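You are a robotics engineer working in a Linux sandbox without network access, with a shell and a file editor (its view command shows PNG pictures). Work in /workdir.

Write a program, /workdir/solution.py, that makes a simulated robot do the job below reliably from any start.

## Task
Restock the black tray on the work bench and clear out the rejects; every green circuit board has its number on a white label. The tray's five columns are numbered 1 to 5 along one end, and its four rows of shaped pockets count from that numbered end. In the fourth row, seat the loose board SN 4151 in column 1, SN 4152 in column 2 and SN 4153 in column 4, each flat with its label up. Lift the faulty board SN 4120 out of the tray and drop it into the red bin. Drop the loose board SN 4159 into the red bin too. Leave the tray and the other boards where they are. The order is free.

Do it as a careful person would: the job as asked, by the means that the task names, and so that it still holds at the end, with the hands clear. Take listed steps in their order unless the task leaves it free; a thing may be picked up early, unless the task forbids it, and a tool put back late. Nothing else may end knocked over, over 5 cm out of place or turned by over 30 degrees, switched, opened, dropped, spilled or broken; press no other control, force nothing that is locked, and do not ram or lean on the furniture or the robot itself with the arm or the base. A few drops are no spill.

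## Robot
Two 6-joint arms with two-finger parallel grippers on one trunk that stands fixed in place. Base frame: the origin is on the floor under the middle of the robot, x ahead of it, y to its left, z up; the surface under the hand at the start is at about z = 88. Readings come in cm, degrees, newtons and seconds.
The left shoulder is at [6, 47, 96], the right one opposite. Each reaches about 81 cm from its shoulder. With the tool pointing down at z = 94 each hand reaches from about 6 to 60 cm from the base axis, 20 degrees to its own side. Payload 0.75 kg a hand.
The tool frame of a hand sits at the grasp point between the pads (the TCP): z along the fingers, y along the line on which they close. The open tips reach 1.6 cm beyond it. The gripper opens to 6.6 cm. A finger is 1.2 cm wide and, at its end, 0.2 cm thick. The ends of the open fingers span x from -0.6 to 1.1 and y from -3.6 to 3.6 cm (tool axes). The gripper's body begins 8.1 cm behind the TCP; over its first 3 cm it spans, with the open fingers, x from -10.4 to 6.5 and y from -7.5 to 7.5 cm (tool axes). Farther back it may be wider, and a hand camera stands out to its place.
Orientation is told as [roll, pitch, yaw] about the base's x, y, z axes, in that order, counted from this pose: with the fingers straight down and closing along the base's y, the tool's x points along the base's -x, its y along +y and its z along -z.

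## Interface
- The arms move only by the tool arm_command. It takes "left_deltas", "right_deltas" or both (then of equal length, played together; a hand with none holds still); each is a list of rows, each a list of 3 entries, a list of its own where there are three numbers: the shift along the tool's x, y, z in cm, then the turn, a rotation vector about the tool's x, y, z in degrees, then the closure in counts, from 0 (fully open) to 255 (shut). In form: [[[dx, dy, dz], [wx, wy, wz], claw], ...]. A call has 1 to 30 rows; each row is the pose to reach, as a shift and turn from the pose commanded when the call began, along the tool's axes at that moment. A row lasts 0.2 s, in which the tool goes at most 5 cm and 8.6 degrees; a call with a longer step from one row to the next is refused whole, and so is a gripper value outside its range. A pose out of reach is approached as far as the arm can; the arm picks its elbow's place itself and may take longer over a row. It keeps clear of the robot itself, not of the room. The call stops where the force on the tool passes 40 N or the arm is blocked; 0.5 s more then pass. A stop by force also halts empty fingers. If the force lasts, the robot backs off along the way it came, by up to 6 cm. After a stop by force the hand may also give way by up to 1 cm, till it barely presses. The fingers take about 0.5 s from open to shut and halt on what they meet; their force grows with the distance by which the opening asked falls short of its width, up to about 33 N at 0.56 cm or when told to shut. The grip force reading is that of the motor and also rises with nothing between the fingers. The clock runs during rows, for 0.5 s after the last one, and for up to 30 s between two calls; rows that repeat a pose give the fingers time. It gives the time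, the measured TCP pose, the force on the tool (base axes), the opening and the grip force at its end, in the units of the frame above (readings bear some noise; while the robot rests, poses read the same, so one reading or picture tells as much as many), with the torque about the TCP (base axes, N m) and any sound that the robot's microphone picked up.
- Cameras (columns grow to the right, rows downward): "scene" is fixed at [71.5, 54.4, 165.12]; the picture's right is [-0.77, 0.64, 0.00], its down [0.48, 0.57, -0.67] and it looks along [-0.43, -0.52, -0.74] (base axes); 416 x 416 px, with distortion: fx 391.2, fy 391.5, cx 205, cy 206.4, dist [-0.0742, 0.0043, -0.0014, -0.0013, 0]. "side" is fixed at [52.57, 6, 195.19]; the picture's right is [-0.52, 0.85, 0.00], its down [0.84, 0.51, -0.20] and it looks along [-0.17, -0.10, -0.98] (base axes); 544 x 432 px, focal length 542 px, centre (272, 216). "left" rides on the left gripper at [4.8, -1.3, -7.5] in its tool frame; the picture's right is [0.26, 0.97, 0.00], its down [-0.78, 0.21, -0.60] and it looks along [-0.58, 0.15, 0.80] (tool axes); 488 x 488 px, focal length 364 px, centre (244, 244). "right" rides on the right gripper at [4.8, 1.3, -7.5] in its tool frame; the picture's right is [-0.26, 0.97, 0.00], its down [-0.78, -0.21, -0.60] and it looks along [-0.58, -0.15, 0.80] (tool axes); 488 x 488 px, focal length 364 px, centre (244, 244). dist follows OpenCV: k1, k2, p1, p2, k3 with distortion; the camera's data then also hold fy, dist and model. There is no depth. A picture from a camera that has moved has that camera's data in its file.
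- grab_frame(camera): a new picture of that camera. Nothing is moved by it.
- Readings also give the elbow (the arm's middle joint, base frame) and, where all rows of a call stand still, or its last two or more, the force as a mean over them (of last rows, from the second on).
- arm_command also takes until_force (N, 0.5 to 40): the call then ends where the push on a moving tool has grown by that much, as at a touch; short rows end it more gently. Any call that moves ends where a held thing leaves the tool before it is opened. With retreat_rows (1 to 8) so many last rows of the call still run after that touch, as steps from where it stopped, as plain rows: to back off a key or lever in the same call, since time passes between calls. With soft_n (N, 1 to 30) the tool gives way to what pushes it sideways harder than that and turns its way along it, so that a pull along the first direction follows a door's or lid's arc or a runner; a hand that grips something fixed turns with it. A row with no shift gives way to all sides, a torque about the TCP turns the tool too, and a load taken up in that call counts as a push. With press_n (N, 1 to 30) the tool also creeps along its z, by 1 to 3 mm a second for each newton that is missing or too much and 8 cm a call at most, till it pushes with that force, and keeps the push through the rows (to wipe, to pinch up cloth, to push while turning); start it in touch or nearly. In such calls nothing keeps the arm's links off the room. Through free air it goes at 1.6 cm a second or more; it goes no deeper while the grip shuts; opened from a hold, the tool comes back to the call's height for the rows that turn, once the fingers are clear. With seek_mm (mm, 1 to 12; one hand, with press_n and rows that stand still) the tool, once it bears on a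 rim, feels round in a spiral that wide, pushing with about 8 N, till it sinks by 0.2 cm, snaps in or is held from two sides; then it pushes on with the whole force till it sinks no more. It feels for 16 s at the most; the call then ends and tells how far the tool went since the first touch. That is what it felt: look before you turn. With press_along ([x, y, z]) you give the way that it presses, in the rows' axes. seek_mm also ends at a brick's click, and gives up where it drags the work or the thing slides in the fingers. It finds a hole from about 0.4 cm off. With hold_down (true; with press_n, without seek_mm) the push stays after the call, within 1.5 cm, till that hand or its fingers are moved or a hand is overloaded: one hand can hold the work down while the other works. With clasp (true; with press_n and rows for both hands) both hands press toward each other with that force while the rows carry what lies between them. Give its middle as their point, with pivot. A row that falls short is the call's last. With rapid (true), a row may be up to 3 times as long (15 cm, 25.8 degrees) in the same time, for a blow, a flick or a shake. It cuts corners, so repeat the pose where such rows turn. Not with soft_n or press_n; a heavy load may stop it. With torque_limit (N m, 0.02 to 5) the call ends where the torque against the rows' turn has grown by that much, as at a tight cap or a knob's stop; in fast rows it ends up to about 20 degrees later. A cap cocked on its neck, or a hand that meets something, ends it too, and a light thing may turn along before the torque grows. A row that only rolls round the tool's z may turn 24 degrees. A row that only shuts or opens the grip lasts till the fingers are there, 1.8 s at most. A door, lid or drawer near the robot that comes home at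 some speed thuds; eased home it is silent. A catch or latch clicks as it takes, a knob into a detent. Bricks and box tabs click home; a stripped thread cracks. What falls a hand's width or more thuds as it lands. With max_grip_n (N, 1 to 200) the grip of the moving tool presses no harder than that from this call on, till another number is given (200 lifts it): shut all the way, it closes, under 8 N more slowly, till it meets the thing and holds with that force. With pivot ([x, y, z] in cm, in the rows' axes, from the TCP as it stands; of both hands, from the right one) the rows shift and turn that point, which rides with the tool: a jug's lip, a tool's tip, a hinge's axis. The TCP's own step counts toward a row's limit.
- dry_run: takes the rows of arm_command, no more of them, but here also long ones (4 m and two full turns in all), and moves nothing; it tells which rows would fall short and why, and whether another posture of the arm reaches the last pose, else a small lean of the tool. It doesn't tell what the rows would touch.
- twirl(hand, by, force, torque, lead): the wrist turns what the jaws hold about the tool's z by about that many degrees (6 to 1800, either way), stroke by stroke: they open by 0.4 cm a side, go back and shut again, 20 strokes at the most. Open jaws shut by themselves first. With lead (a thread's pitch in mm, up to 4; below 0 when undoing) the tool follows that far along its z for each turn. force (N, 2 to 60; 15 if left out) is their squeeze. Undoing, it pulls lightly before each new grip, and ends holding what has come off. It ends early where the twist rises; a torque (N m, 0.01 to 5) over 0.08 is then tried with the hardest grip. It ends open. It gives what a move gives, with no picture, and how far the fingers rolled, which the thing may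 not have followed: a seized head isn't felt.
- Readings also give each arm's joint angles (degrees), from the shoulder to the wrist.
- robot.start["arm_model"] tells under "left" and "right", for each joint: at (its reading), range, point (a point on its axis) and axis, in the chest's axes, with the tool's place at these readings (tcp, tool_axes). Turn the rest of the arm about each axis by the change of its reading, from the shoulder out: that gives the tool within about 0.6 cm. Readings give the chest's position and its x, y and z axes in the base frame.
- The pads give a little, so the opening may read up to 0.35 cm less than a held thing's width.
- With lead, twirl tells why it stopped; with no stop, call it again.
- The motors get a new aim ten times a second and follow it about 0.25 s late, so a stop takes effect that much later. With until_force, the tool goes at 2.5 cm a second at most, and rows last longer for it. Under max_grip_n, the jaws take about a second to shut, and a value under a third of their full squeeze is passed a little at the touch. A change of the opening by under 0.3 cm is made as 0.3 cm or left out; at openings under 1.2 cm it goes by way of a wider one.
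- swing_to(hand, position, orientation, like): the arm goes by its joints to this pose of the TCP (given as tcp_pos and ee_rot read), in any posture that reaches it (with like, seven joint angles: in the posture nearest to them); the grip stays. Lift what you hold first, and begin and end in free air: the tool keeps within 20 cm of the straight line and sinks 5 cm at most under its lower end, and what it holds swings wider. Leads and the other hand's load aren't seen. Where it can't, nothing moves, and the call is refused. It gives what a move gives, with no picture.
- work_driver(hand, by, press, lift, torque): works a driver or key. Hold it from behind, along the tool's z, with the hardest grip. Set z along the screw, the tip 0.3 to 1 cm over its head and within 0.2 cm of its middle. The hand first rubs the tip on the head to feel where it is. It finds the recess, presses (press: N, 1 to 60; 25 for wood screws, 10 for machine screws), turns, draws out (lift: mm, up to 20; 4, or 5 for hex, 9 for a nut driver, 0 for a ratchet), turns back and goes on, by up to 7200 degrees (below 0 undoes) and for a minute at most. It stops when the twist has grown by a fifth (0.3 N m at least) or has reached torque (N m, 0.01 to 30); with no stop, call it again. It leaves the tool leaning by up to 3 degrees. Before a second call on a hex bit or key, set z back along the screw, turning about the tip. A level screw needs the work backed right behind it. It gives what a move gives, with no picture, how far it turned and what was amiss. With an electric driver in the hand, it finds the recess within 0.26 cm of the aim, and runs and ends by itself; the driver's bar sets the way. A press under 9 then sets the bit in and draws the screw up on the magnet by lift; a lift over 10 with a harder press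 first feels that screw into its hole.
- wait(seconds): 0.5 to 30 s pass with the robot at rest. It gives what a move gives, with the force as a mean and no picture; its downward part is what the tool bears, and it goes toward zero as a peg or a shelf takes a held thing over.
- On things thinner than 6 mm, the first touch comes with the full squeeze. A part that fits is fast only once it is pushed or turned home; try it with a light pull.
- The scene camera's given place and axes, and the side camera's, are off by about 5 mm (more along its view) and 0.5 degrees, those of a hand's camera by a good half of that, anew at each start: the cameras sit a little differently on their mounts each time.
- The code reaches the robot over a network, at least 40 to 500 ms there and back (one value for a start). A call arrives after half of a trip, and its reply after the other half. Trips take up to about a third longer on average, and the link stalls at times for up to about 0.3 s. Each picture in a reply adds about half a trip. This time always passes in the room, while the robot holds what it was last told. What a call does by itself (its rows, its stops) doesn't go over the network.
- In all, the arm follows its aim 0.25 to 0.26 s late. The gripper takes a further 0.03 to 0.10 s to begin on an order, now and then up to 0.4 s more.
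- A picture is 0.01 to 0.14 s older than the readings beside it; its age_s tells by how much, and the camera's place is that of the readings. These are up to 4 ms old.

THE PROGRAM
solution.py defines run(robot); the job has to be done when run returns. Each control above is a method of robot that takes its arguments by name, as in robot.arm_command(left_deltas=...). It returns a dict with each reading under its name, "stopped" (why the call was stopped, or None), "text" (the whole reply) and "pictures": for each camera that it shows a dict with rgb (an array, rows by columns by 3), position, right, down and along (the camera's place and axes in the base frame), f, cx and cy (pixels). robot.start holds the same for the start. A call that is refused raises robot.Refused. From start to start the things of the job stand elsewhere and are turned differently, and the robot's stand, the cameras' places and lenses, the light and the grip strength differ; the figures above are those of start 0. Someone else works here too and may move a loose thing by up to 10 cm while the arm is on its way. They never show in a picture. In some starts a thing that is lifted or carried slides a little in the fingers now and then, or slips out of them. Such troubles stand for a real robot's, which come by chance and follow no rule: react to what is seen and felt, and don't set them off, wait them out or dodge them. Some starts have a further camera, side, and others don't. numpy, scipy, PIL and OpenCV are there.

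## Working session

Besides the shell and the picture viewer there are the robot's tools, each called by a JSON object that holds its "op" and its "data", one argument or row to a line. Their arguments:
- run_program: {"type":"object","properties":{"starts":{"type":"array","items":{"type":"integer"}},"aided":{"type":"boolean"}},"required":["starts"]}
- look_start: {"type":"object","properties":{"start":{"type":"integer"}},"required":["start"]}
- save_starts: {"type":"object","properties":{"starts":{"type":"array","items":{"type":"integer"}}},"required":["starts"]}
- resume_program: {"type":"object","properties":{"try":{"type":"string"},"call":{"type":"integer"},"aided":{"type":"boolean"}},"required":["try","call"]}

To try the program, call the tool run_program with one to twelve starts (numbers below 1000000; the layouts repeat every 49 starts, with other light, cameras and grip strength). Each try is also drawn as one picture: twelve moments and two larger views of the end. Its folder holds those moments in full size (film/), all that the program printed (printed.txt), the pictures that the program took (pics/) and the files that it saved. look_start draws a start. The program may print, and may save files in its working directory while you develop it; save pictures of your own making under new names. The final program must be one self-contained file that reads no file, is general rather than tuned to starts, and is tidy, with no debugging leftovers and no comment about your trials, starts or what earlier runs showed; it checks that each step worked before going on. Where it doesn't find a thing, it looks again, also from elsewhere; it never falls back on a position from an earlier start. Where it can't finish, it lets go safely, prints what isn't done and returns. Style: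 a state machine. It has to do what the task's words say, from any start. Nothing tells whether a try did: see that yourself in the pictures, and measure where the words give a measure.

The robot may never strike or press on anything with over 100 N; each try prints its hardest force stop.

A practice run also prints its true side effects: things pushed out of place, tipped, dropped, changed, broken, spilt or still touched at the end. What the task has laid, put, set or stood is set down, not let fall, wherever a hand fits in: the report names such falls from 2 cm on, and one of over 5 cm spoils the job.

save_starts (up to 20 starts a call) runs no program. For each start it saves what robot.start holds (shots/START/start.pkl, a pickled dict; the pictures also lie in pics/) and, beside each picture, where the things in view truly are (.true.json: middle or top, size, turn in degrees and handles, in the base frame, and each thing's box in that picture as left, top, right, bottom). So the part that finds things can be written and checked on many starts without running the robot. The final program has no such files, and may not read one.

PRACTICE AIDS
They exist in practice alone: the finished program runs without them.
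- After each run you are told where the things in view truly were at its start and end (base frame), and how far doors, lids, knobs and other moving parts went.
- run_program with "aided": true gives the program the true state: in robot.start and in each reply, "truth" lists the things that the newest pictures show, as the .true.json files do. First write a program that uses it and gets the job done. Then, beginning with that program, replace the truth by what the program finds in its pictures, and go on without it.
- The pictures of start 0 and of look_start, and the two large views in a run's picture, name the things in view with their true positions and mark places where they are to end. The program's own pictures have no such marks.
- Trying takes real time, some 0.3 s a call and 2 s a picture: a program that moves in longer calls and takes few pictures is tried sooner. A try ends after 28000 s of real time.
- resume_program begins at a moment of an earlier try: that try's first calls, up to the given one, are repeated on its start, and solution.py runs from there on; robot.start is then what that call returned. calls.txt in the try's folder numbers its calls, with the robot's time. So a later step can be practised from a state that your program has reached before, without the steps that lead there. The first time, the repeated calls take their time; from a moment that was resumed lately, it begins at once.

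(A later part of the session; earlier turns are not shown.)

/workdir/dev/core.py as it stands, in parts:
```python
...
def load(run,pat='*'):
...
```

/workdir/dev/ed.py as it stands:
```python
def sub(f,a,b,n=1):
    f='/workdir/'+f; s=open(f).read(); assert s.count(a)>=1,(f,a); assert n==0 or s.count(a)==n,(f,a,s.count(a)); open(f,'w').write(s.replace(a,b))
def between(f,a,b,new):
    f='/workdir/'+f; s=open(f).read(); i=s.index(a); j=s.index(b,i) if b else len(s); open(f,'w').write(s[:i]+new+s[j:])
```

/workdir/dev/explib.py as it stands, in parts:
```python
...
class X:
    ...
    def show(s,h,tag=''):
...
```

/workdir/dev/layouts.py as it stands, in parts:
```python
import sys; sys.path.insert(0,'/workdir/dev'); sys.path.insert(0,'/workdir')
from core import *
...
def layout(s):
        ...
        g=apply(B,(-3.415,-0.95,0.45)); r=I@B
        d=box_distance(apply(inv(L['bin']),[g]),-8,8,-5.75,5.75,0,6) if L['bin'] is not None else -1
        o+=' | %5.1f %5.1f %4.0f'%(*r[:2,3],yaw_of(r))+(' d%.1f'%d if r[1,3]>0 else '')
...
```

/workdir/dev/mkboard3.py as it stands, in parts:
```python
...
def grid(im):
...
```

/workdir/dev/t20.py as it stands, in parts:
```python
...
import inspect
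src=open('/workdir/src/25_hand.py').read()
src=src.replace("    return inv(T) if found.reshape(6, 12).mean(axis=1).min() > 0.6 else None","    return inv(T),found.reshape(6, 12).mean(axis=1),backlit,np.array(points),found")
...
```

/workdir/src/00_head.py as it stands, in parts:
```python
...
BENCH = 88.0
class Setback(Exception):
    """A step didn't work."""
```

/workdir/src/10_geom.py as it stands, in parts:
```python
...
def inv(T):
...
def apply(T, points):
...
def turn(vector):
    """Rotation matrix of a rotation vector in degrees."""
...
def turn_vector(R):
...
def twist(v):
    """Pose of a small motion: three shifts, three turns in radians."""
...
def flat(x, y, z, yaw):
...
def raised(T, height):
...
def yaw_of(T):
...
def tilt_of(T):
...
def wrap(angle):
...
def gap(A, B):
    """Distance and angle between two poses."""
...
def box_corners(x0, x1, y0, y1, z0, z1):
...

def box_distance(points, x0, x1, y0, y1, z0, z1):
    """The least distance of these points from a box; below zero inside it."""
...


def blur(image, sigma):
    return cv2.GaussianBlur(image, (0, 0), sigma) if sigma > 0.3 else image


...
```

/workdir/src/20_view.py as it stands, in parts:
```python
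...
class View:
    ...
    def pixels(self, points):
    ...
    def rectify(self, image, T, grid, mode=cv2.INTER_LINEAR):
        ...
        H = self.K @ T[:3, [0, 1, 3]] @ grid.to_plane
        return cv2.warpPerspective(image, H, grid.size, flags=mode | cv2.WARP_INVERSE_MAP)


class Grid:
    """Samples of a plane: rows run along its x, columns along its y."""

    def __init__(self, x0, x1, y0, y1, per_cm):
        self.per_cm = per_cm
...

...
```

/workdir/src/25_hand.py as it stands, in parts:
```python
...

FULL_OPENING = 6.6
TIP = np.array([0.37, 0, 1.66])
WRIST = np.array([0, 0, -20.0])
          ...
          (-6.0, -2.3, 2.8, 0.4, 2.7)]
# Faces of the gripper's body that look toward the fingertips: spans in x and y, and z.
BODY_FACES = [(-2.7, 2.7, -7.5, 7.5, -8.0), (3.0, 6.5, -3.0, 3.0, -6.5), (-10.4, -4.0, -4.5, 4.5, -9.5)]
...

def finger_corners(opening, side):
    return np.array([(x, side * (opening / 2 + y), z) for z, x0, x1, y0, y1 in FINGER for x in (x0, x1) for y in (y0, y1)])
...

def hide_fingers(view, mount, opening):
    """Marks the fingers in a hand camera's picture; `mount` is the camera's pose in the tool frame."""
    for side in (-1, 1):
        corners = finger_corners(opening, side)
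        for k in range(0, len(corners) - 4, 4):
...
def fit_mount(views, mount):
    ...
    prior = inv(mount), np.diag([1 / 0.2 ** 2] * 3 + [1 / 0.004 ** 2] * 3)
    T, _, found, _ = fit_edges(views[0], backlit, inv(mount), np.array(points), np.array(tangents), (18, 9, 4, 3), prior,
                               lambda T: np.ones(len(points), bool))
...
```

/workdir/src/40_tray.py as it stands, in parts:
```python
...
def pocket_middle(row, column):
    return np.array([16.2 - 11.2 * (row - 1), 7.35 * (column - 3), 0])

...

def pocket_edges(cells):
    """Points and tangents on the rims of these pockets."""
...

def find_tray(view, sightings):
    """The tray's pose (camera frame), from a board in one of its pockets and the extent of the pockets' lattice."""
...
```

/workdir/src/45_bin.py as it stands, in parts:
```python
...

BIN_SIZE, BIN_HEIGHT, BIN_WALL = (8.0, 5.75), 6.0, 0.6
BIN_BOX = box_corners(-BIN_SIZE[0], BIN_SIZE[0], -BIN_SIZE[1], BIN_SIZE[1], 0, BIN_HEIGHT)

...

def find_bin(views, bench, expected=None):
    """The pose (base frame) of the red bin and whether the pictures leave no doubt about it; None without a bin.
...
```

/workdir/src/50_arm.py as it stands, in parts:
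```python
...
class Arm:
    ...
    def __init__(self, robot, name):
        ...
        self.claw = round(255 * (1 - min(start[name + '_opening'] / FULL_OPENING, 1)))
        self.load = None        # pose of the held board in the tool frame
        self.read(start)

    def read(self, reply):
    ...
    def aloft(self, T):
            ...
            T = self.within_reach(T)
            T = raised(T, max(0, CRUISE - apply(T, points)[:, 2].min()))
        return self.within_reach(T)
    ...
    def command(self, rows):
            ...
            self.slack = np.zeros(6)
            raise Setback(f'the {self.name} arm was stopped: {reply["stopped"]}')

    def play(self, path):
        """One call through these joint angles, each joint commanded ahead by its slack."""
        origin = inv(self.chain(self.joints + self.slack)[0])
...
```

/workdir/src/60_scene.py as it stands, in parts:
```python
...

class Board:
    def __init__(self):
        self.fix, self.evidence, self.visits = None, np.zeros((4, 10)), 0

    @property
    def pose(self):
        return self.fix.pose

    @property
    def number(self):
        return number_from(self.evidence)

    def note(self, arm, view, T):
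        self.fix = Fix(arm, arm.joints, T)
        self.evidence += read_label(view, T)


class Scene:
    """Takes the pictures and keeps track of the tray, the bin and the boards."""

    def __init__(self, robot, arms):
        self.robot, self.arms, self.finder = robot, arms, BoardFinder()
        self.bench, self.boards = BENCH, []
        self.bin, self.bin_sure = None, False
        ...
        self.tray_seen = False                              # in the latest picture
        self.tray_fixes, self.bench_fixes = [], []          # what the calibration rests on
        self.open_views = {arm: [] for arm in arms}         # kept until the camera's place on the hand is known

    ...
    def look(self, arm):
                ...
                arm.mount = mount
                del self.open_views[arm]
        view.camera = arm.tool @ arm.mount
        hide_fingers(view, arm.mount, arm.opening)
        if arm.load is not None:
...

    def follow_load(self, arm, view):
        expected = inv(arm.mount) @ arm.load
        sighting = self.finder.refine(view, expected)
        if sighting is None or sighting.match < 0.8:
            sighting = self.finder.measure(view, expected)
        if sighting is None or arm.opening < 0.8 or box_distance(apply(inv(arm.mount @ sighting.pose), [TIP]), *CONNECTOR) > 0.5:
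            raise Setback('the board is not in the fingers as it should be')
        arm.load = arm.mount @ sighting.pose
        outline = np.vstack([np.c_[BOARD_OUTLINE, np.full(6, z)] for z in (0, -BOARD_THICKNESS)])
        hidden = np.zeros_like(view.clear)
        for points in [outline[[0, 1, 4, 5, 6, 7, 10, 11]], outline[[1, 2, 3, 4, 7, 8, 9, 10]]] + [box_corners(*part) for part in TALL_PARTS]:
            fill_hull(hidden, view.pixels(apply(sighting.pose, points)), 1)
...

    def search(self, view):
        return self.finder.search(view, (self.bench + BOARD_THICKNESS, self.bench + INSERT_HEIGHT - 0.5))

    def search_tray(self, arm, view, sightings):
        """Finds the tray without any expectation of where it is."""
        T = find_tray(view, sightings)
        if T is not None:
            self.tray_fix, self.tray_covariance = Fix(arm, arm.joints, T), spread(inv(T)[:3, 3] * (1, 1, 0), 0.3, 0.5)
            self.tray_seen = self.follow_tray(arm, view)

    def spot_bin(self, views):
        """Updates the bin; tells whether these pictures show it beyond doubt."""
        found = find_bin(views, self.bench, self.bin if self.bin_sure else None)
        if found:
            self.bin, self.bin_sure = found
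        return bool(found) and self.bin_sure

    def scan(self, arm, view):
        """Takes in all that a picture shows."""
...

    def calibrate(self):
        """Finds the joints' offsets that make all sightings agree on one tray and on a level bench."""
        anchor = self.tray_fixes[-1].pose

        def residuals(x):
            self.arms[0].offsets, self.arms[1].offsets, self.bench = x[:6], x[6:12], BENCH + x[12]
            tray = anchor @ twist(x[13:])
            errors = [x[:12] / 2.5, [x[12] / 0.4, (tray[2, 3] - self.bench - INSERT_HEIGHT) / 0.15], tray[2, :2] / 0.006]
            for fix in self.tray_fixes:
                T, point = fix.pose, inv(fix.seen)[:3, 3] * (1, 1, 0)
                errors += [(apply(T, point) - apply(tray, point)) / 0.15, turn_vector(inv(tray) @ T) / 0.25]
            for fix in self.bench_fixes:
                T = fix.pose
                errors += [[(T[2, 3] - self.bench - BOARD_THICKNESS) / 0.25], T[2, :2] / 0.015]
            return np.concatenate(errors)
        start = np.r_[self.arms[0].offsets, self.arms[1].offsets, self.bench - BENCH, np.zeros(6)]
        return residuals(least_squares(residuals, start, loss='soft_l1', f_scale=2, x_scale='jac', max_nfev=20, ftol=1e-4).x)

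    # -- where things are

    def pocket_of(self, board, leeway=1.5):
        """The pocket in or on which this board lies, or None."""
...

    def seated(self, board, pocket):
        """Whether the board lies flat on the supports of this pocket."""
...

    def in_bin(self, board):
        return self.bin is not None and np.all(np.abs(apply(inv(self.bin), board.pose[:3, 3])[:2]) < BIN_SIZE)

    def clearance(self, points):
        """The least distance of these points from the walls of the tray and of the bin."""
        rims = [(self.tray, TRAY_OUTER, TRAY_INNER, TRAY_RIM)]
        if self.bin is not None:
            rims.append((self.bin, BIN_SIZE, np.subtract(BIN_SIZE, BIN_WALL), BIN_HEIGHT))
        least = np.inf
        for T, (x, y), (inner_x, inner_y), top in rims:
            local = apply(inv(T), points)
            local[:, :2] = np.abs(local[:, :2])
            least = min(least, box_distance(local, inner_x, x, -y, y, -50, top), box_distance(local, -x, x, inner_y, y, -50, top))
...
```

View /workdir/v/a.png

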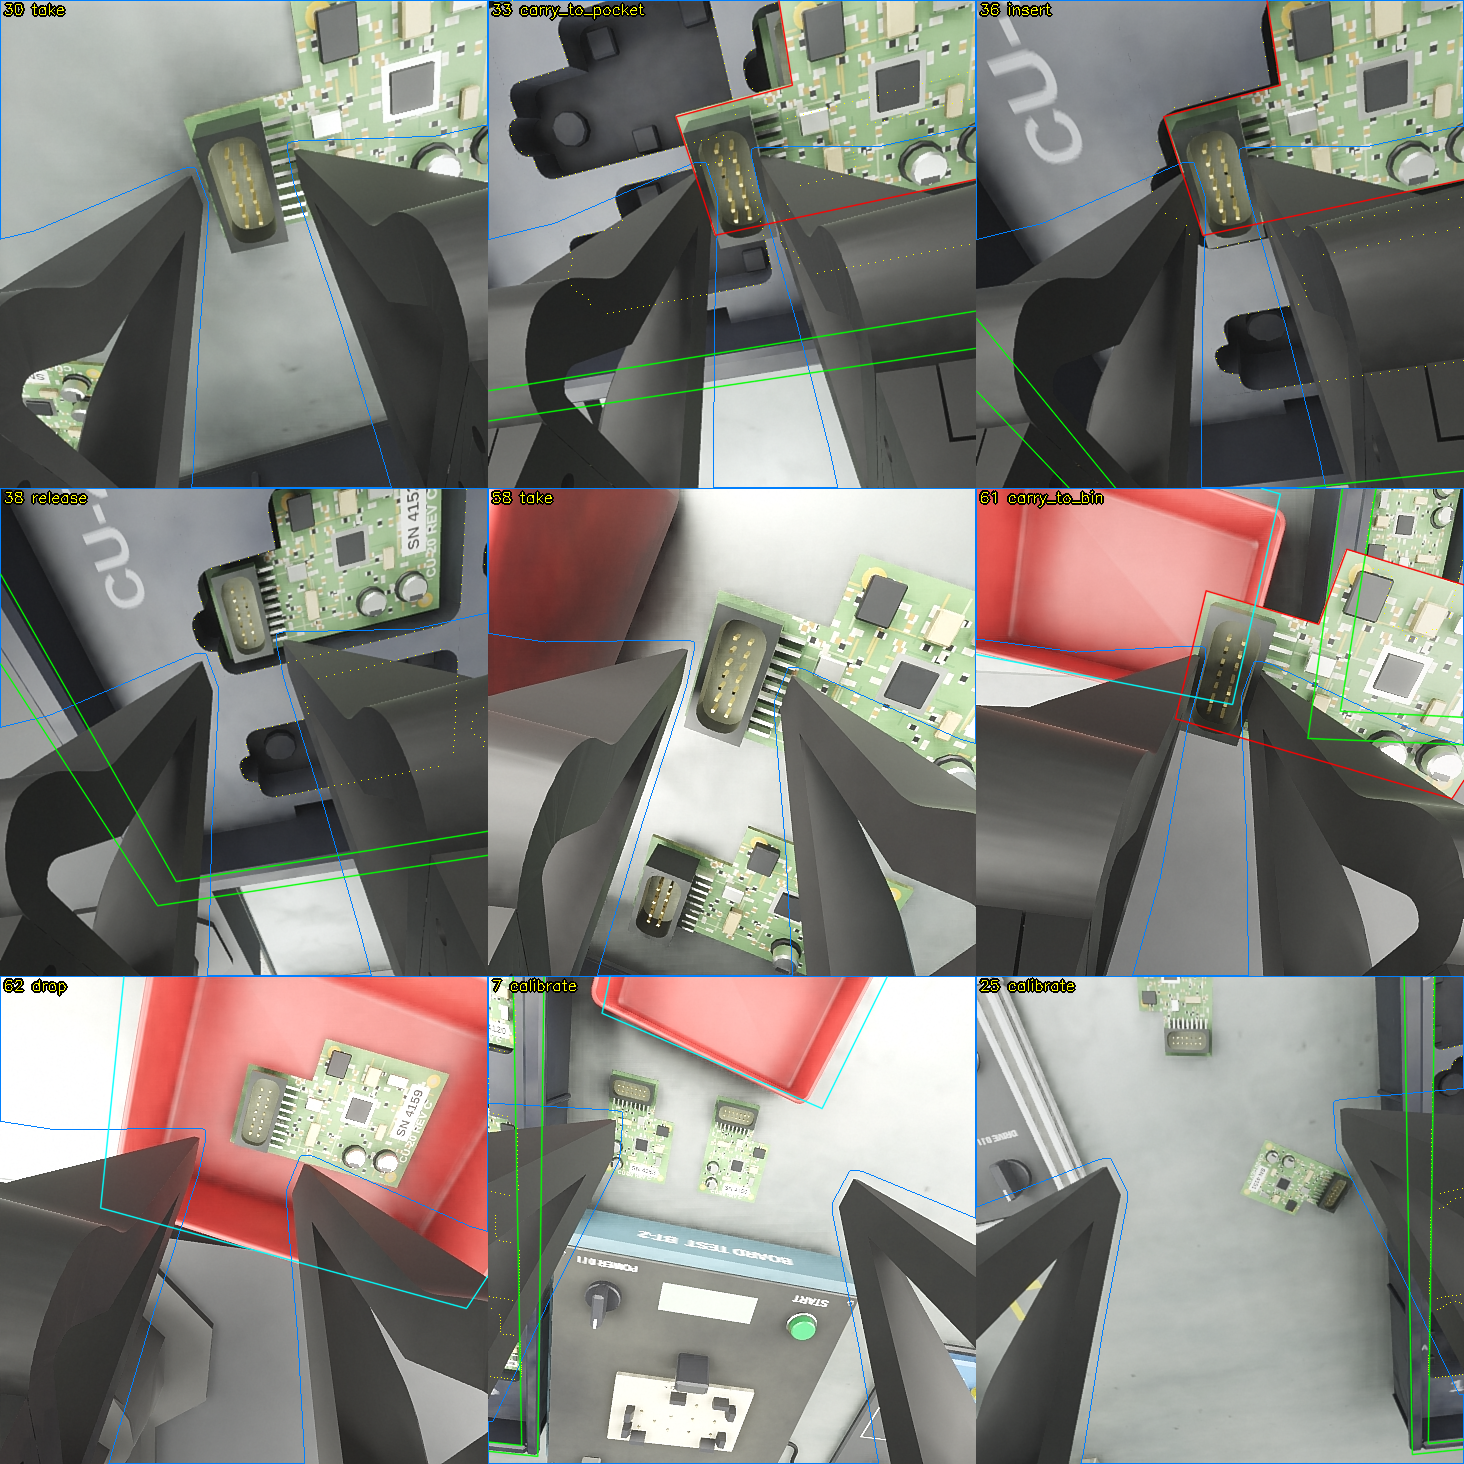

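```bash
cd /workdir && cp -r src src_007 && cat > /tmp/e.py <<'EOF'
import sys; sys.path.insert(0,'/workdir/dev')
from ed import *
between('src/10_geom.py','def box_distance(','def blur(','''def beyond(*excess):
    """Distance from a region, given by how much points exceed each of its bounds; below zero inside it."""
    excess = np.array(excess)
    return np.linalg.norm(np.maximum(excess, 0), axis=0) + np.minimum(excess.max(axis=0), 0)


def box_distance(points, *bounds):
    """Distance of points from a box, or from a rectangle if there are only four bounds."""
    return beyond(*(np.maximum(low - x, x - high) for x, low, high in zip(np.transpose(points), bounds[::2], bounds[1::2])))


def wall_distance(points, outer, inner, top):
    """The least distance of points from the walls of an open box, on that side of them where the lowest point is."""
    flat_points = np.abs(points[:, :2])
    if np.all(flat_points[points[:, 2].argmin()] < np.add(outer, inner) / 2):
        beside = -beyond(*(flat_points - inner).T)
    else:
        beside = beyond(*(flat_points - outer).T)
    return beyond(beside, points[:, 2] - top).min()


def level_distance(a, b):
    return math.hypot(a[0] - b[0], a[1] - b[1])


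''')
between('src/25_hand.py','def finger_corners(','def hide_fingers(','''def finger_points(opening, side, points):
    return (points + (0, opening / 2, 0)) * (1, side, 1)


def hand_points(opening):
    """Points on the gripper's body and on the edges of the fingers."""
    return np.vstack([BODY] + [finger_points(opening, side, FINGER_EDGES) for side in (-1, 1)])


''')
sub('src/25_hand.py',"corners = finger_corners(opening, side)","corners = finger_points(opening, side, FINGER_CORNERS)")
sub('src/25_hand.py',"# Faces of the gripper's body","""FINGER_CORNERS = np.array([(x, y, z) for z, x0, x1, y0, y1 in FINGER for x in (x0, x1) for y in (y0, y1)])
FINGER_EDGES = np.vstack([(1 - u) * FINGER_CORNERS[:-4] + u * FINGER_CORNERS[4:] for u in np.linspace(0, 1, 12) ** 1.6])
# Faces of the gripper's body""")
sub('src/25_hand.py',"(18, 9, 4, 3)","(24, 12, 6, 4, 3)")

sub('src/40_tray.py','def pocket_edges(cells):','''def insert_distance(points):
    """The least distance of points (tray frame) from the insert with its pockets."""
    row = np.clip(np.round(1 + (16.2 - points[:, 0]) / 11.2), 1, 4)
    column = np.clip(np.round(3 + points[:, 1] / 7.35), 1, 5)
    x, y = (points - pocket_middle(row, column))[:, :2].T
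    beside = [-box_distance(np.c_[x, y], -4.9, 4.9, -3.15, 1.24), -box_distance(np.c_[x, y], -1.68, 4.9, -3.15, 3.15),
              0.9 - np.hypot(x + 4.65, y + 1), beyond(*(np.abs(points[:, :2]) - TRAY_OUTER).T)]
    return beyond(np.max(beside, axis=0), points[:, 2]).min()


def pocket_edges(cells):''')
sub('src/40_tray.py',"return np.array([16.2 - 11.2 * (row - 1), 7.35 * (column - 3), 0])","return np.transpose([16.2 - 11.2 * (row - 1), 7.35 * (column - 3), 0 * row])")
between('src/40_tray.py','def find_tray(',None,'''def find_tray(view, sightings, expected=None):
    """The tray's pose (camera frame), from a board in one of its pockets and the extent of the pockets' lattice.

    A roughly expected pose helps where the picture shows too little of the lattice's ends."""
    cells = [(row, column) for row in range(-3, 6) for column in range(-4, 7)]
    for sighting in sorted(sightings, key=lambda s: s.pose[2, 3] / s.share):
        T = sighting.pose @ inv(seat(1, 1))
        for span, reaches in ((0, (5, 3)), (1, (7, 4)), (2, (7, 4)), (5, (5, 3))):
            near = [cell for cell in cells if max(abs(cell[0] - 1), abs(cell[1] - 1)) <= span]
            T, looked, found, _ = fit_pockets(view, T, near, reaches, spread(pocket_middle(1, 1), 0.5, 1))
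            if found[near.index((1, 1))] < max(20, 0.5 * looked[near.index((1, 1))]):
                break
        else:
            support = dict(zip(cells, found - 0.35 * looked))
            scores = {p: sum(support[r - p[0] + 1, c - p[1] + 1] for r, c in POCKETS) for p in POCKETS}
            for pocket in POCKETS if expected is not None else ():
                scores[pocket] += 40 * (gap(expected @ seat(*pocket), sighting.pose)[0] < 3.5)
            second, best = sorted(POCKETS, key=scores.get)[-2:]
            if scores[best] > 100 and scores[best] - scores[second] > 25:
                return T @ seat(1, 1) @ inv(seat(*best))
    return None
''')
between('src/45_bin.py','def find_bin(',None,'''class BinEvidence:
    """What some pictures show of red things round a place, in the plane of the bin's rim."""

    def __init__(self, views, bench, middle):
        self.bench = bench
        self.grid = Grid(middle[0] - 17, middle[0] + 17, middle[1] - 17, middle[1] + 17, 4)
        self.layers = [(view.camera[:3, 3], *red_on_level(view, self.grid, bench + BIN_HEIGHT)) for view in views]
        self.red_area = sum(red.sum() for _, _, red in self.layers) / self.grid.per_cm ** 2

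    def mismatch(self, place):
        """The area that is red outside the outline of a bin at this x, y and yaw, or not red just inside it."""
        P = apply(flat(place[0], place[1], self.bench, place[2]), BIN_BOX)
        count = 0
        for eye, seen, red in self.layers:
            outline = np.zeros_like(red)
            fill_hull(outline, self.grid.pixels(eye + (P - eye) * (eye[2] - P[:, 2].max()) / (eye[2] - P[:, 2:])), 1)
            border = outline - cv2.erode(outline, np.ones((13, 13), np.uint8))
            count += cv2.countNonZero(red & (1 - outline) | border & (seen - red))
        return count / self.grid.per_cm ** 2

    def climb(self, place):
        for size in (1, 0.5, 0.25, 0.12):
            for _ in range(10):
                step = min(size * BIN_STEPS, key=lambda step: self.mismatch(place + step))
                place = place + step
                if not step.any():
                    break
        return place


def find_bin(views, bench):
    """The pose (base frame) of the red bin and whether the pictures leave no doubt about it; None without a bin."""
    middle = red_patch(views, bench + BIN_HEIGHT)
    if middle is None:
        return None
    evidence = BinEvidence(views, bench, middle)
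    places = [evidence.climb(np.array([*middle, yaw])) for yaw in range(0, 180, 30)]
    best = min(places, key=evidence.mismatch)
    rivals = [best + step for step in BIN_STEPS[1:]]
    rivals += [p for p in places if level_distance(p, best) > 1.2 or abs(wrap(2 * (p[2] - best[2]))) > 20]
    least = evidence.mismatch(best)
    return flat(best[0], best[1], bench, best[2]), least < 0.12 * evidence.red_area and min(map(evidence.mismatch, rivals)) > least + 4


def bin_is_at(view, T):
    """Whether a picture shows the bin at this pose (base frame)."""
    evidence = BinEvidence([view], T[2, 3], T[:2, 3])
    return evidence.red_area > 8 and evidence.mismatch((*T[:2, 3], yaw_of(T))) < 4 + 0.15 * evidence.red_area
''')
sub('src/45_bin.py',"BIN_SIZE, BIN_HEIGHT, BIN_WALL = (8.0, 5.75), 6.0, 0.6\nBIN_BOX = box_corners(-BIN_SIZE[0], BIN_SIZE[0], -BIN_SIZE[1], BIN_SIZE[1], 0, BIN_HEIGHT)",
"BIN_OUTER, BIN_INNER, BIN_HEIGHT = (8.0, 5.75), (7.4, 5.15), 6.0\nBIN_BOX = box_corners(-BIN_OUTER[0], BIN_OUTER[0], -BIN_OUTER[1], BIN_OUTER[1], 0, BIN_HEIGHT)\nBIN_STEPS = np.vstack([np.zeros(3), np.diag([1, 1, 8]), -np.diag([1, 1, 8])])      # in x, y and yaw")

sub('src/20_view.py','''class Grid:''','''class Grid:''')
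sub('src/20_view.py','''        return cv2.warpPerspective(image, H, grid.size, flags=mode | cv2.WARP_INVERSE_MAP)
''','''        return cv2.warpPerspective(image, H, grid.size, flags=mode | cv2.WARP_INVERSE_MAP)

    def green_area(self, T, x, y):
        """How many square cm of a rectangle with these half sides, about the pose T (base frame), look like a board."""
        green = self.clear * (blur(self.features[..., 1], 3) > 0.035)
        return self.rectify(green, inv(self.camera) @ T, Grid(-x, x, -y, y, 4), cv2.INTER_NEAREST).sum() / 16
''')

sub('src/50_arm.py',"        self.load = None        # pose of the held board in the tool frame\n","        self.load = None        # pose of the held board in the tool frame\n        self.cruise = CRUISE\n")
sub('src/50_arm.py',"max(0, CRUISE - apply","max(0, self.cruise - apply")
sub('src/50_arm.py','''            raise Setback(f'the {self.name} arm was stopped: {reply["stopped"]}')
''','''            raise Setback(f'the {self.name} arm was stopped: {reply["stopped"]}')
        if self.load is not None and self.opening < EMPTY:
            raise Setback('the board has slipped out of the fingers')
''')
sub('src/25_hand.py',"FULL_OPENING = 6.6\n","FULL_OPENING, EMPTY = 6.6, 0.6         # shut fingers hold no connector below the second opening\n")
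sub('dev/show.py','BIN_SIZE','BIN_OUTER',0)
sub('dev/layouts.py',"[g]),-8,8,-5.75,5.75,0,6)","[g]),-8,8,-5.75,5.75,0,6)[0]")
EOF
python3 /tmp/e.py
cat > src/65_grip.py <<'EOF'
# ---------------------------------------------------------------- grips

Way = namedtuple('Way', 'yaw width cost')       # the tool's yaw in the board's frame, and the width between the fingers
Grip = namedtuple('Grip', 'cost arm way tool opening')

GRIP_POINT = np.array([-3.415, -0.92, 0.45])    # where the fingertips go, in the board's frame
WAYS = [Way(-90, 1.71, 0), Way(90, 1.71, 7), Way(0, 3.57, 9), Way(180, 3.57, 10)]
RELEASE_GAP = 0.22
# A grip's shape: lean, tip, the two fingers' gaps and their rise. What is best, how much a change counts, and the limits.
SHAPE, SHAPE_SCALE = np.array([0, 0, 0.6, 0.6, 0]), np.array([18, 7, 0.25, 0.25, 0.15])
SHAPE_LIMITS = [-42, -15, 0.15, 0.15, -0.1], [35, 15, 0.7, 0.7, 0.35]
# Room from the walls and from the insert, the height of the gripper's body, and reach to spare.
ROOM_WANTED, ROOM_NEEDED = np.array([1.0, 0.2, 8.0, 0.5]), np.array([-0.2, -0.12, 4.8, -0.4])
ROOM_SCALE = np.array([0.25, 0.05, 1.5, 0.25])


def grip_pose(way, shape, skew=0):
    """The tool's pose in the frame of a board that it takes by the connector, and the opening for that.

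    The fingers lean along their faces and stay so in the grip; the skew and half the tip vanish as they close."""
    lean, tip, *gaps, rise = shape
    R = downward(lean, 0) @ turn((tip, 0, 0)) @ turn((0, 0, skew))
    across = box_corners(-0.7, 0.7, -way.width / 2, way.width / 2, 0, 0.75) @ R[:, 1]
    low, high = across.min() - gaps[0], across.max() + gaps[1]
    return flat(*GRIP_POINT + (0, 0, rise), way.yaw) @ pose(R, R @ ((0, (low + high) / 2, 0) - TIP)), high - low


def backed(T, distance):
    """A board's pose, shifted along its normal."""
    return T @ flat(0, 0, distance, 0)


def room(scene, arm, tool, opening):
    points = apply(tool, hand_points(opening))
    return np.array([scene.wall_room(points), insert_distance(apply(inv(scene.tray), points)),
                     points[:len(BODY), 2].min() - scene.bench, REACH - arm.stretch(raised(tool, 2.5))])


def shape_grip(scene, arm, way, skew, board, target):
    """The best grip of this kind on a board at this pose that also suits its pose at the target (if any)."""
    def poses(shape):
        tool, opening = grip_pose(way, shape, skew)
        needed = [(board @ tool, opening)]
        if tilt_of(board) > 8:
            needed.append((backed(board, 2.8) @ tool, opening))
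        if target is not None:
            held = grip_pose(way, (shape[0], 0.45 * shape[1], 0, 0, shape[4]))[0]
            needed.append((raised(target, 1.2) @ held, way.width + 2 * RELEASE_GAP))
        return needed

    def residuals(shape):
        tool, opening = grip_pose(way, shape, skew)
        tips = apply(tool, [finger_points(opening, side, FINGER_CORNERS[:4]) for side in (-1, 1)])[..., 2]
        lacking = [np.maximum(ROOM_WANTED - room(scene, arm, *needed), 0) / ROOM_SCALE for needed in poses(shape)]
        return np.r_[(shape - SHAPE) / SHAPE_SCALE, max(0.15 - tips.min(), 0) / 0.05,
                     max(tips.mean(axis=1).max() - 0.75, 0) / 0.05, np.concatenate(lacking)]
    fit = least_squares(residuals, SHAPE, bounds=SHAPE_LIMITS, x_scale=SHAPE_SCALE, ftol=1e-3, max_nfev=25)
    if all(np.all(room(scene, arm, T, opening) > ROOM_NEEDED) and arm.solve(T) is not None for T, opening in poses(fit.x)):
        return Grip(way.cost + (skew / 7) ** 2 + 2 * fit.cost, arm, way, *grip_pose(way, fit.x, skew))
    return None


def plan_grip(scene, arms, board, target, failures=()):
    """The best grip of any of these arms, or None. Ways that have failed count as worse."""
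    best = None
    for way, arm in itertools.product(WAYS, arms):
        penalty = 12 * failures.count(way)
        if best is None or way.cost + penalty < best.cost:
            grips = (shape_grip(scene, arm, way, skew, board, target) for skew in (0, 6, -6, 12, -12))
            grip = next(filter(None, grips), None)
            if grip and (best is None or grip.cost + penalty < best.cost):
                best = grip._replace(cost=grip.cost + penalty)
    return best


def place_in_bin(scene, arm, load):
    """The tool's pose that holds a board low in the middle of the bin, or None."""
    points = np.vstack([BOARD_BOX, apply(inv(load), hand_points(4)[len(BODY):])])
    points = points[points[:, 2] < 3.5]
    middle = (points.min(axis=0) + points.max(axis=0)) / 2
    options = []
    for yaw in (0, 180, 12, -12, 168, 192):
        tool = arm.within_reach(scene.bin @ flat(0, 0, 2.7, yaw) @ flat(-middle[0], -middle[1], 0, 0) @ inv(load))
        tool = raised(tool, max(scene.bench + 2.3 - apply(tool @ load, BOARD_BOX)[:, 2].min(), 0))
        joints = arm.solve(tool)
        if joints is not None and tilt_of(tool @ load) < 35:
            options.append((abs(joints[5] - arm.joints[5]) + 8 * tilt_of(tool @ load) + 200 * bool(yaw % 180), tool))
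    return min(options, key=lambda option: option[0])[1] if options else None
EOF
cat > /tmp/e.py <<'EOF'
import sys; sys.path.insert(0,'/workdir/dev')
from ed import *
f='src/60_scene.py'
between(f,'class Board:','class Scene:','''class Board:
    def __init__(self):
        self.fix, self.evidence = None, np.zeros((4, 10))
        self.visits, self.missing = 0, False

    @property
    def pose(self):
        return self.fix.pose

    @property
    def place(self):
        return self.pose[:3, 3]

    @property
    def number(self):
        return number_from(self.evidence)

    def note(self, arm, view, T):
        self.fix, self.missing = Fix(arm, arm.joints, T), False
        self.evidence += read_label(view, T)


''')
sub(f,"        self.tray_fixes, self.bench_fixes = [], []          # what the calibration rests on\n","        self.tray_fixes = []                                # what the calibration rests on\n")
sub(f,'''                del self.open_views[arm]
''','''                del self.open_views[arm]
                self.calibrate()
''')
between(f,'    def follow_load(','        outline = np.vstack','''    def follow_load(self, arm, view):
        """Measures the held board, also where it has swung in the fingers, and marks what it hides."""
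        sighting = self.finder.refine(view, inv(arm.mount) @ arm.load)
        for swing in (0, 20, -20, 40, -40):
            if sighting is None or sighting.match < (0.8 if swing == 0 else 0):
                R = turn((0, swing, 0))
                sighting = self.finder.measure(view, inv(arm.mount) @ pose(R, TIP - R @ TIP) @ arm.load) or sighting
        if sighting is None or box_distance(apply(inv(arm.mount @ sighting.pose), TIP), *CONNECTOR) > 0.6:
            raise Setback('the board is not in the fingers as it should be')
        arm.load = arm.mount @ sighting.pose
''')
between(f,'    def search(self, view):','    def scan(','''    def search(self, view):
        return self.finder.search(view, self.bench + np.array([BOARD_THICKNESS, INSERT_HEIGHT - 0.5, INSERT_HEIGHT + TRAY_RIM]))

    def search_tray(self, arm, view, sightings):
        """Finds the tray afresh."""
        T = find_tray(view, sightings, self.tray_fix and inv(view.camera) @ self.tray)
        if T is not None:
            self.tray_fix, self.tray_covariance = Fix(arm, arm.joints, T), spread(inv(T)[:3, 3] * (1, 1, 0), 0.3, 0.5)
            self.tray_seen = self.follow_tray(arm, view)

    def spot_bin(self, views):
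        """Updates the bin; tells whether these pictures show it beyond doubt."""
        self.bin, self.bin_sure = find_bin(views, self.bench) or (self.bin, False)
        return self.bin_sure

''')
between(f,'    def calibrate(self):','    # -- where things are','''    def calibrate(self):
        """Finds the joints' offsets that make all sightings of the tray agree on one pose, on a level bench."""
        def residuals(x):
            self.arms[0].offsets, self.arms[1].offsets, self.bench = x[:6], x[6:12], BENCH + x[12]
            tray = anchor @ twist(x[13:])
            errors = [x[:12] / 2.5, [x[12] / 0.4, (tray[2, 3] - self.bench - INSERT_HEIGHT) / 0.15], tray[2, :2] / 0.006]
            for fix in self.tray_fixes:
                T, point = fix.pose, inv(fix.seen)[:3, 3] * (1, 1, 0)
                errors += [(apply(T, point) - apply(tray, point)) / 0.15, turn_vector(inv(tray) @ T) / 0.25]
            return np.concatenate(errors)
        if self.tray_fixes:
            anchor = self.tray_fixes[-1].pose
            start = np.r_[self.arms[0].offsets, self.arms[1].offsets, self.bench - BENCH, np.zeros(6)]
            return residuals(least_squares(residuals, start, loss='soft_l1', f_scale=2, x_scale='jac', max_nfev=20, ftol=1e-4).x)

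''')
between(f,'    def pocket_of(','    def seated(','''    def pocket_of(self, board):
        """The pocket in which this board seems to lie, or None."""
        return next((p for p in POCKETS if np.all(np.less(gap(self.tray @ seat(*p), board.pose), (1.5, 15)))), None)

''')
between(f,'    def in_bin(',None,'''    def in_bin(self, board):
        if self.bin is None:
            return False
        return np.all(np.abs(apply(inv(self.bin), board.place)) < (*BIN_INNER, BIN_HEIGHT - 0.5))

    def wall_room(self, points):
        """The least distance of these points from the walls of the tray and of the bin."""
        room = wall_distance(apply(inv(self.tray), points), TRAY_OUTER, TRAY_INNER, TRAY_RIM)
        if self.bin is None:
            return room
        return min(room, wall_distance(apply(inv(self.bin), points), BIN_OUTER, BIN_INNER, BIN_HEIGHT))
''')
EOF
python3 /tmp/e.py
cat > dev/t23.py <<'EOF'
# offline test of the grip planner
import sys; sys.path.insert(0,'/workdir/dev')
from layouts import *
import itertools
from scipy.optimize import least_squares
exec(open('/workdir/src/00_head.py').read())
for f in ('50_arm','60_scene','65_grip'): exec(compile(open('/workdir/src/%s.py'%f).read(),f,'exec'))
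class R: pass
def world(s):
    r=R(); r.start=pickle.load(open('/workdir/shots/%d/start.pkl'%s,'rb')); arms=[Arm(r,'left'),Arm(r,'right')]
    L=layout(s); sc=Scene.__new__(Scene); sc.bench=88; sc.bin=L['bin']; sc.tray_fix=R(); sc.tray_fix.pose=L['tray']
    return sc,arms,L
def desc(sc,g,B):
    if g is None: return 'NONE'
    e=Rotation.from_matrix((downward(0,g.way.yaw).T@g.tool[:3,:3])).as_euler('YXZ',degrees=True)
    return '%s%4d c%4.1f l%3.0f t%3.0f s%3.0f o%.2f w%.1f'%(g.arm.name[0],g.way.yaw,g.cost,*e,g.opening,min(9,room(sc,g.arm,B@g.tool,g.opening)[0]))
if __name__=='__main__':
  for s in range(40):
    sc,arms,L=world(s); Bs=sorted(L['boards'],key=lambda B:B[1,3]); o='%2d'%s; t=time.time()
    for B,tg in zip(Bs+[sc.tray@seat(4,5)],[(4,1),(4,2),(4,4),None,None]):
        g=plan_grip(sc,arms if tg else arms[:1],B,sc.tray@seat(*tg) if tg else None)
        o+=' | '+desc(sc,g,B)
        if g and not tg and place_in_bin(sc,g.arm,inv(g.tool)) is None: o+=' NOBIN'
    print(o,'%.1fs'%(time.time()-t))
EOF
python3 dev/t23.py
```

```text
 0 | r -90 c 0.0 l  0 t  0 s  0 o2.91 w9.0 | r -90 c 0.0 l  0 t  0 s  0 o2.91 w1.8 | l -90 c 5.1 l  0 t 12 s -0 o2.77 w0.7 | l -90 c 5.1 l -0 t 12 s  0 o2.76 w0.7 | l -90 c11.7 l  9 t  1 s  0 o2.80 w3.0 1.3s
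 1 | r -90 c 0.0 l  0 t  0 s  0 o2.91 w9.0 | r -90 c 0.0 l  0 t  0 s  0 o2.91 w1.2 | l -90 c 5.5 l -4 t 11 s  0 o2.71 w0.7 | l -90 c 5.1 l -0 t 12 s  0 o2.76 w0.7 | l -90 c11.7 l  9 t  1 s  0 o2.80 w3.0 1.2s
 2 | r -90 c 0.0 l  0 t  0 s  0 o2.91 w7.6 | r -90 c 0.0 l  0 t  0 s  0 o2.91 w4.7 | l -90 c 5.1 l  0 t 12 s -0 o2.77 w0.7 | l -90 c 5.1 l -0 t 12 s  0 o2.76 w0.7 | l -90 c11.7 l  9 t  1 s  0 o2.80 w3.0 1.2s
 3 | r -90 c 0.0 l  0 t  0 s  0 o2.91 w6.4 | r -90 c 0.0 l  0 t  0 s  0 o2.91 w9.0 | l -90 c 5.1 l  0 t 12 s  0 o2.77 w0.7 | l -90 c 5.1 l -0 t 12 s  0 o2.76 w0.7 | l -90 c11.7 l  9 t  1 s  0 o2.80 w3.0 1.2s
 4 | r -90 c 0.0 l  0 t  0 s  0 o2.91 w9.0 | r -90 c 0.0 l  0 t  0 s  0 o2.91 w1.3 | l -90 c 1.6 l  6 t  2 s  0 o2.90 w0.7 | l -90 c 2.2 l -9 t  8 s  0 o2.90 w0.9 | l -90 c11.7 l  9 t  1 s  0 o2.80 w3.0 1.1s
 5 | r -90 c 0.0 l  0 t  0 s  0 o2.91 w4.9 | r -90 c 3.1 l-15 t  7 s  0 o2.94 w0.9 | l -90 c 0.1 l  3 t  1 s  0 o2.91 w1.0 | l -90 c 8.0 l 15 t 10 s  0 o2.79 w0.5 | l -90 c11.7 l  9 t  1 s  0 o2.80 w3.0 1.2s
 6 | r -90 c 0.0 l  0 t  0 s  0 o2.91 w9.0 | r -90 c 0.1 l  4 t -0 s  0 o2.91 w1.2 | l -90 c 2.6 l-19 t -2 s -0 o2.95 w1.4 | l -90 c 0.0 l  0 t  0 s  0 o2.91 w2.4 | l -90 c14.0 l  2 t -2 s  0 o2.69 w2.8 1.1s
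 7 | r -90 c 0.0 l  0 t  0 s  0 o2.91 w4.2 | r -90 c 0.0 l  0 t  0 s  0 o2.91 w1.7 | l -90 c 6.6 l -8 t 11 s  0 o2.67 w0.7 | l -90 c 5.1 l -0 t 12 s  0 o2.76 w0.7 | l -90 c11.7 l  9 t  1 s  0 o2.80 w3.0 1.2s
 8 | r -90 c 0.0 l  0 t  0 s  0 o2.91 w5.9 | r -90 c 0.0 l  0 t  0 s  0 o2.91 w2.2 | l -90 c 5.1 l  0 t 12 s -0 o2.77 w0.7 | l -90 c 5.1 l -0 t 12 s  0 o2.76 w0.7 | l -90 c11.7 l  9 t  1 s  0 o2.80 w3.0 1.2s
 9 | r -90 c 0.0 l  0 t  0 s  0 o2.91 w9.0 | r -90 c 0.0 l  0 t  0 s  0 o2.91 w1.2 | l -90 c 5.1 l  0 t 12 s -0 o2.77 w0.7 | l -90 c 5.1 l -0 t 12 s  0 o2.76 w0.7 | l -90 c11.7 l  9 t  1 s  0 o2.80 w3.0 1.4s
10 | r -90 c 0.0 l  0 t  0 s  0 o2.91 w4.4 | r -90 c 0.0 l  0 t  0 s  0 o2.91 w1.2 | l -90 c16.9 l-26 t  9 s  0 o2.53 w0.5 | l -90 c 5.1 l -0 t 12 s  0 o2.76 w0.7 | l -90 c14.7 l -3 t -2 s -0 o2.58 w2.9 2.2s
11 | r -90 c 0.0 l  0 t  0 s  0 o2.91 w9.0 | r -90 c 0.0 l -2 t  0 s  0 o2.91 w1.0 | l -90 c 1.2 l -4 t  6 s -0 o2.91 w0.9 | l -90 c 0.4 l -4 t  4 s  0 o2.92 w1.0 | l -90 c11.7 l  9 t  1 s  0 o2.80 w3.0 1.2s
12 | r -90 c 0.0 l  0 t  0 s  0 o2.91 w9.0 | r -90 c 0.0 l  0 t  0 s  0 o2.91 w1.4 | l -90 c 7.4 l-11 t 11 s  0 o2.64 w0.7 | l -90 c 5.1 l -0 t 12 s  0 o2.76 w0.7 | l -90 c11.7 l  9 t  1 s  0 o2.80 w3.0 1.5s
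13 | r -90 c 0.0 l  0 t  0 s  0 o2.91 w9.0 | r -90 c 0.0 l  0 t  0 s  0 o2.91 w1.2 | l -90 c 4.2 l  7 t  2 s  0 o2.90 w0.5 | l -90 c 3.4 l -7 t 10 s -0 o2.86 w0.8 | l -90 c11.7 l  9 t  1 s  0 o2.80 w3.0 1.4s
14 | r -90 c 0.0 l  0 t  0 s  0 o2.91 w5.9 | r -90 c 0.0 l  0 t  0 s  0 o2.91 w1.2 | l -90 c 0.0 l -3 t -0 s  0 o2.91 w1.8 | l   0 c 9.1 l  5 t  0 s  0 o4.77 w1.0 | l -90 c11.7 l  9 t  1 s  0 o2.80 w3.0 1.3s
15 | r -90 c 0.0 l  0 t  0 s  0 o2.91 w9.0 | r -90 c 2.9 l  0 t  0 s 12 o3.16 w3.5 | l -90 c 5.1 l  0 t 12 s  0 o2.77 w0.7 | l -90 c 5.1 l -0 t 12 s  0 o2.76 w0.7 | l -90 c11.7 l  9 t  1 s  0 o2.80 w3.0 1.3s
16 | r -90 c 0.0 l  0 t  0 s  0 o2.91 w9.0 | r -90 c 0.0 l  0 t  0 s  0 o2.91 w1.2 | l -90 c 0.0 l  0 t  0 s  0 o2.91 w1.5 | l -90 c 5.3 l  2 t 11 s  0 o2.80 w0.7 | l -90 c11.7 l  9 t  1 s  0 o2.80 w3.0 1.0s
17 | r -90 c 0.0 l  0 t  0 s  0 o2.91 w1.7 | r -90 c 0.0 l  0 t  0 s  0 o2.91 w2.0 | l -90 c 5.1 l  0 t 12 s -0 o2.77 w0.7 | l -90 c 5.1 l -0 t 12 s  0 o2.76 w0.7 | l -90 c11.7 l  9 t  1 s  0 o2.80 w3.0 1.3s
18 | r -90 c 0.0 l  0 t  0 s  0 o2.91 w4.3 | r -90 c 0.0 l  0 t  0 s  0 o2.91 w1.2 | l -90 c 0.0 l -1 t -0 s  0 o2.91 w1.6 | l -90 c 0.3 l  4 t  3 s  0 o2.92 w1.0 | l -90 c11.7 l  9 t  1 s -0 o2.80 w3.0 1.2s
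19 | r -90 c 0.0 l  0 t  0 s  0 o2.91 w3.3 | r -90 c 0.0 l  0 t  0 s  0 o2.91 w2.3 | l -90 c 7.9 l-12 t 10 s -0 o2.63 w0.7 | l -90 c 5.1 l -0 t 12 s  0 o2.76 w0.7 | l -90 c11.7 l  9 t  1 s  0 o2.80 w3.0 1.3s
20 | r -90 c 0.0 l  0 t  0 s  0 o2.91 w7.8 | r -90 c 0.0 l  0 t  0 s  0 o2.91 w1.2 | l -90 c 5.1 l  0 t 12 s  0 o2.76 w0.7 | l -90 c 5.1 l -0 t 12 s  0 o2.76 w0.7 | l -90 c11.7 l  9 t  1 s -0 o2.80 w3.0 1.4s
21 | r -90 c 0.0 l  0 t  0 s  0 o2.91 w4.6 | r -90 c 0.0 l  0 t  0 s  0 o2.91 w1.2 | l -90 c 5.1 l  0 t 12 s  0 o2.77 w0.7 | l -90 c 5.1 l -0 t 12 s  0 o2.76 w0.7 | l -90 c11.7 l  9 t  1 s  0 o2.80 w3.0 1.3s
22 | r -90 c 0.0 l  0 t  0 s  0 o2.91 w9.0 | r -90 c 0.0 l  0 t  0 s  0 o2.91 w7.0 | l -90 c 5.1 l  0 t 12 s  0 o2.77 w0.7 | l -90 c 5.1 l -0 t 12 s  0 o2.76 w0.7 | l -90 c11.7 l  9 t  1 s  0 o2.80 w3.0 1.3s
23 | r -90 c 0.0 l  0 t  0 s  0 o2.91 w5.9 | r -90 c 0.0 l  0 t  0 s  0 o2.91 w1.8 | l -90 c 0.0 l  0 t  0 s  0 o2.91 w1.5 | l   0 c 9.2 l  7 t  0 s  0 o4.77 w1.0 | l -90 c11.7 l  9 t  1 s  0 o2.80 w3.0 1.1s
24 | r -90 c 0.0 l  0 t  0 s  0 o2.91 w3.2 | r -90 c 0.0 l  0 t  0 s  0 o2.91 w1.3 | l -90 c 0.0 l -2 t -0 s  0 o2.91 w1.7 | l -90 c 0.0 l  2 t  1 s  0 o2.91 w1.0 | l -90 c11.7 l  9 t  1 s -0 o2.80 w3.0 1.2s
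25 | r -90 c 0.0 l  0 t  0 s  0 o2.91 w6.3 | r -90 c 0.0 l  0 t  0 s  0 o2.91 w1.5 | l -90 c 5.3 l -2 t 12 s -0 o2.72 w0.7 | l -90 c 5.1 l -0 t 12 s  0 o2.76 w0.7 | l -90 c11.7 l  9 t  1 s  0 o2.80 w3.0 1.3s
26 | r -90 c 0.0 l  0 t  0 s  0 o2.91 w4.7 | r -90 c 0.0 l  0 t  0 s  0 o2.91 w3.7 | l -90 c 5.1 l  0 t 12 s  0 o2.77 w0.7 | l -90 c 5.1 l -0 t 12 s  0 o2.76 w0.7 | l -90 c11.7 l  9 t  1 s  0 o2.80 w3.0 1.3s
27 | r -90 c 0.0 l  0 t  0 s  0 o2.91 w9.0 | r -90 c 0.7 l  0 t  0 s  6 o3.05 w1.6 | l -90 c 5.3 l -0 t 12 s -0 o2.82 w0.7 | l -90 c 5.1 l -0 t 12 s  0 o2.76 w0.7 | l -90 c11.7 l  9 t  1 s  0 o2.80 w3.0 1.2s
28 | r -90 c 0.0 l  0 t  0 s  0 o2.91 w9.0 | r -90 c 0.0 l  0 t  0 s  0 o2.91 w2.2 | l -90 c 2.0 l -5 t  8 s -0 o2.89 w0.9 | l -90 c 0.2 l -4 t  2 s  0 o2.91 w1.0 | l -90 c11.7 l  9 t  1 s  0 o2.80 w3.0 1.2s
29 | r -90 c 0.0 l  0 t  0 s  0 o2.91 w9.0 | r -90 c 0.0 l  0 t  0 s  0 o2.91 w1.2 | l -90 c 5.1 l  0 t 12 s  0 o2.77 w0.7 | l -90 c 5.1 l -0 t 12 s  0 o2.76 w0.7 | l -90 c11.7 l  9 t  1 s  0 o2.80 w3.0 1.4s
30 | r -90 c 0.0 l  0 t  0 s  0 o2.91 w9.0 | r -90 c 0.0 l  0 t  0 s  0 o2.91 w1.2 | l -90 c 5.2 l -1 t 12 s  0 o2.72 w0.7 | l -90 c 5.1 l -0 t 12 s  0 o2.76 w0.7 | l -90 c11.7 l  9 t  1 s  0 o2.80 w3.0 1.3s
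31 | r -90 c 0.0 l  0 t  0 s  0 o2.91 w4.8 | r -90 c 0.0 l  0 t  0 s  0 o2.91 w1.2 | l -90 c11.7 l-19 t 10 s -0 o2.56 w0.6 | l -90 c 5.1 l -0 t 12 s  0 o2.76 w0.7 | l -90 c 7.4 l  3 t -0 s  0 o2.50 w3.2 1.9s
32 | r -90 c 0.0 l  0 t  0 s  0 o2.91 w3.4 | r -90 c 0.0 l  0 t  0 s  0 o2.91 w1.9 | l -90 c 2.1 l-18 t -1 s  0 o2.93 w3.0 | l -90 c 0.0 l  0 t  0 s  0 o2.91 w2.8 | l -90 c10.5 l  3 t -1 s  0 o2.63 w3.0 1.2s
33 | r -90 c 0.0 l  0 t  0 s  0 o2.91 w3.8 | r -90 c 0.0 l  0 t  0 s  0 o2.91 w1.2 | l -90 c 4.3 l-15 t  8 s  0 o2.85 w0.8 | l -90 c 1.4 l -4 t  7 s  0 o2.91 w0.9 | l -90 c11.5 l  5 t  3 s -0 o2.85 w3.2 1.3s
34 | r -90 c 0.0 l  0 t  0 s  0 o2.91 w5.2 | r -90 c 0.0 l  0 t  0 s  0 o2.91 w1.2 | l -90 c 0.0 l  0 t  0 s  0 o2.91 w1.5 | l -90 c 0.0 l  0 t  0 s  0 o2.91 w2.2 | l -90 c11.7 l  9 t  1 s  0 o2.80 w3.0 1.0s
35 | r -90 c 0.0 l  0 t  0 s  0 o2.91 w4.2 | r -90 c 0.0 l  0 t  0 s  0 o2.91 w3.4 | l -90 c 6.1 l -6 t 11 s  0 o2.68 w0.7 | l -90 c 5.1 l -0 t 12 s  0 o2.76 w0.7 | l -90 c11.7 l  9 t  1 s  0 o2.80 w3.0 1.2s
36 | r -90 c 0.0 l  0 t  0 s  0 o2.91 w5.5 | r -90 c 0.0 l  0 t  0 s  0 o2.91 w1.2 | l -90 c16.6 l 11 t  5 s  0 o3.00 w0.0 | l   0 c 9.1 l  6 t -0 s  0 o4.77 w1.0 | l -90 c11.7 l  9 t  1 s  0 o2.80 w3.0 2.3s
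37 | r -90 c 0.0 l  0 t  0 s  0 o2.91 w8.7 | r -90 c 0.0 l  0 t  0 s  0 o2.91 w1.2 | l -90 c 0.0 l  0 t  0 s  0 o2.91 w1.5 | l -90 c 0.0 l  0 t  0 s  0 o2.91 w3.4 | l -90 c11.7 l  9 t  1 s  0 o2.80 w3.0 1.1s
38 | r -90 c 0.0 l  0 t  0 s  0 o2.91 w9.0 | r -90 c 0.0 l  0 t  0 s  0 o2.91 w1.2 | l -90 c 0.0 l -2 t -0 s  0 o2.91 w1.7 | l -90 c 0.4 l  7 t  3 s  0 o2.92 w1.0 | l -90 c11.7 l  9 t  1 s  0 o2.80 w3.0 1.2s
39 | r -90 c 0.0 l  0 t  0 s  0 o2.91 w4.1 | r -90 c 0.0 l  0 t  0 s  0 o2.91 w5.1 | l -90 c 0.0 l  0 t  0 s  0 o2.91 w1.5 | l -90 c 0.0 l  2 t  1 s -0 o2.91 w1.0 | l -90 c11.7 l  9 t  1 s  0 o2.80 w3.0 0.9s
```

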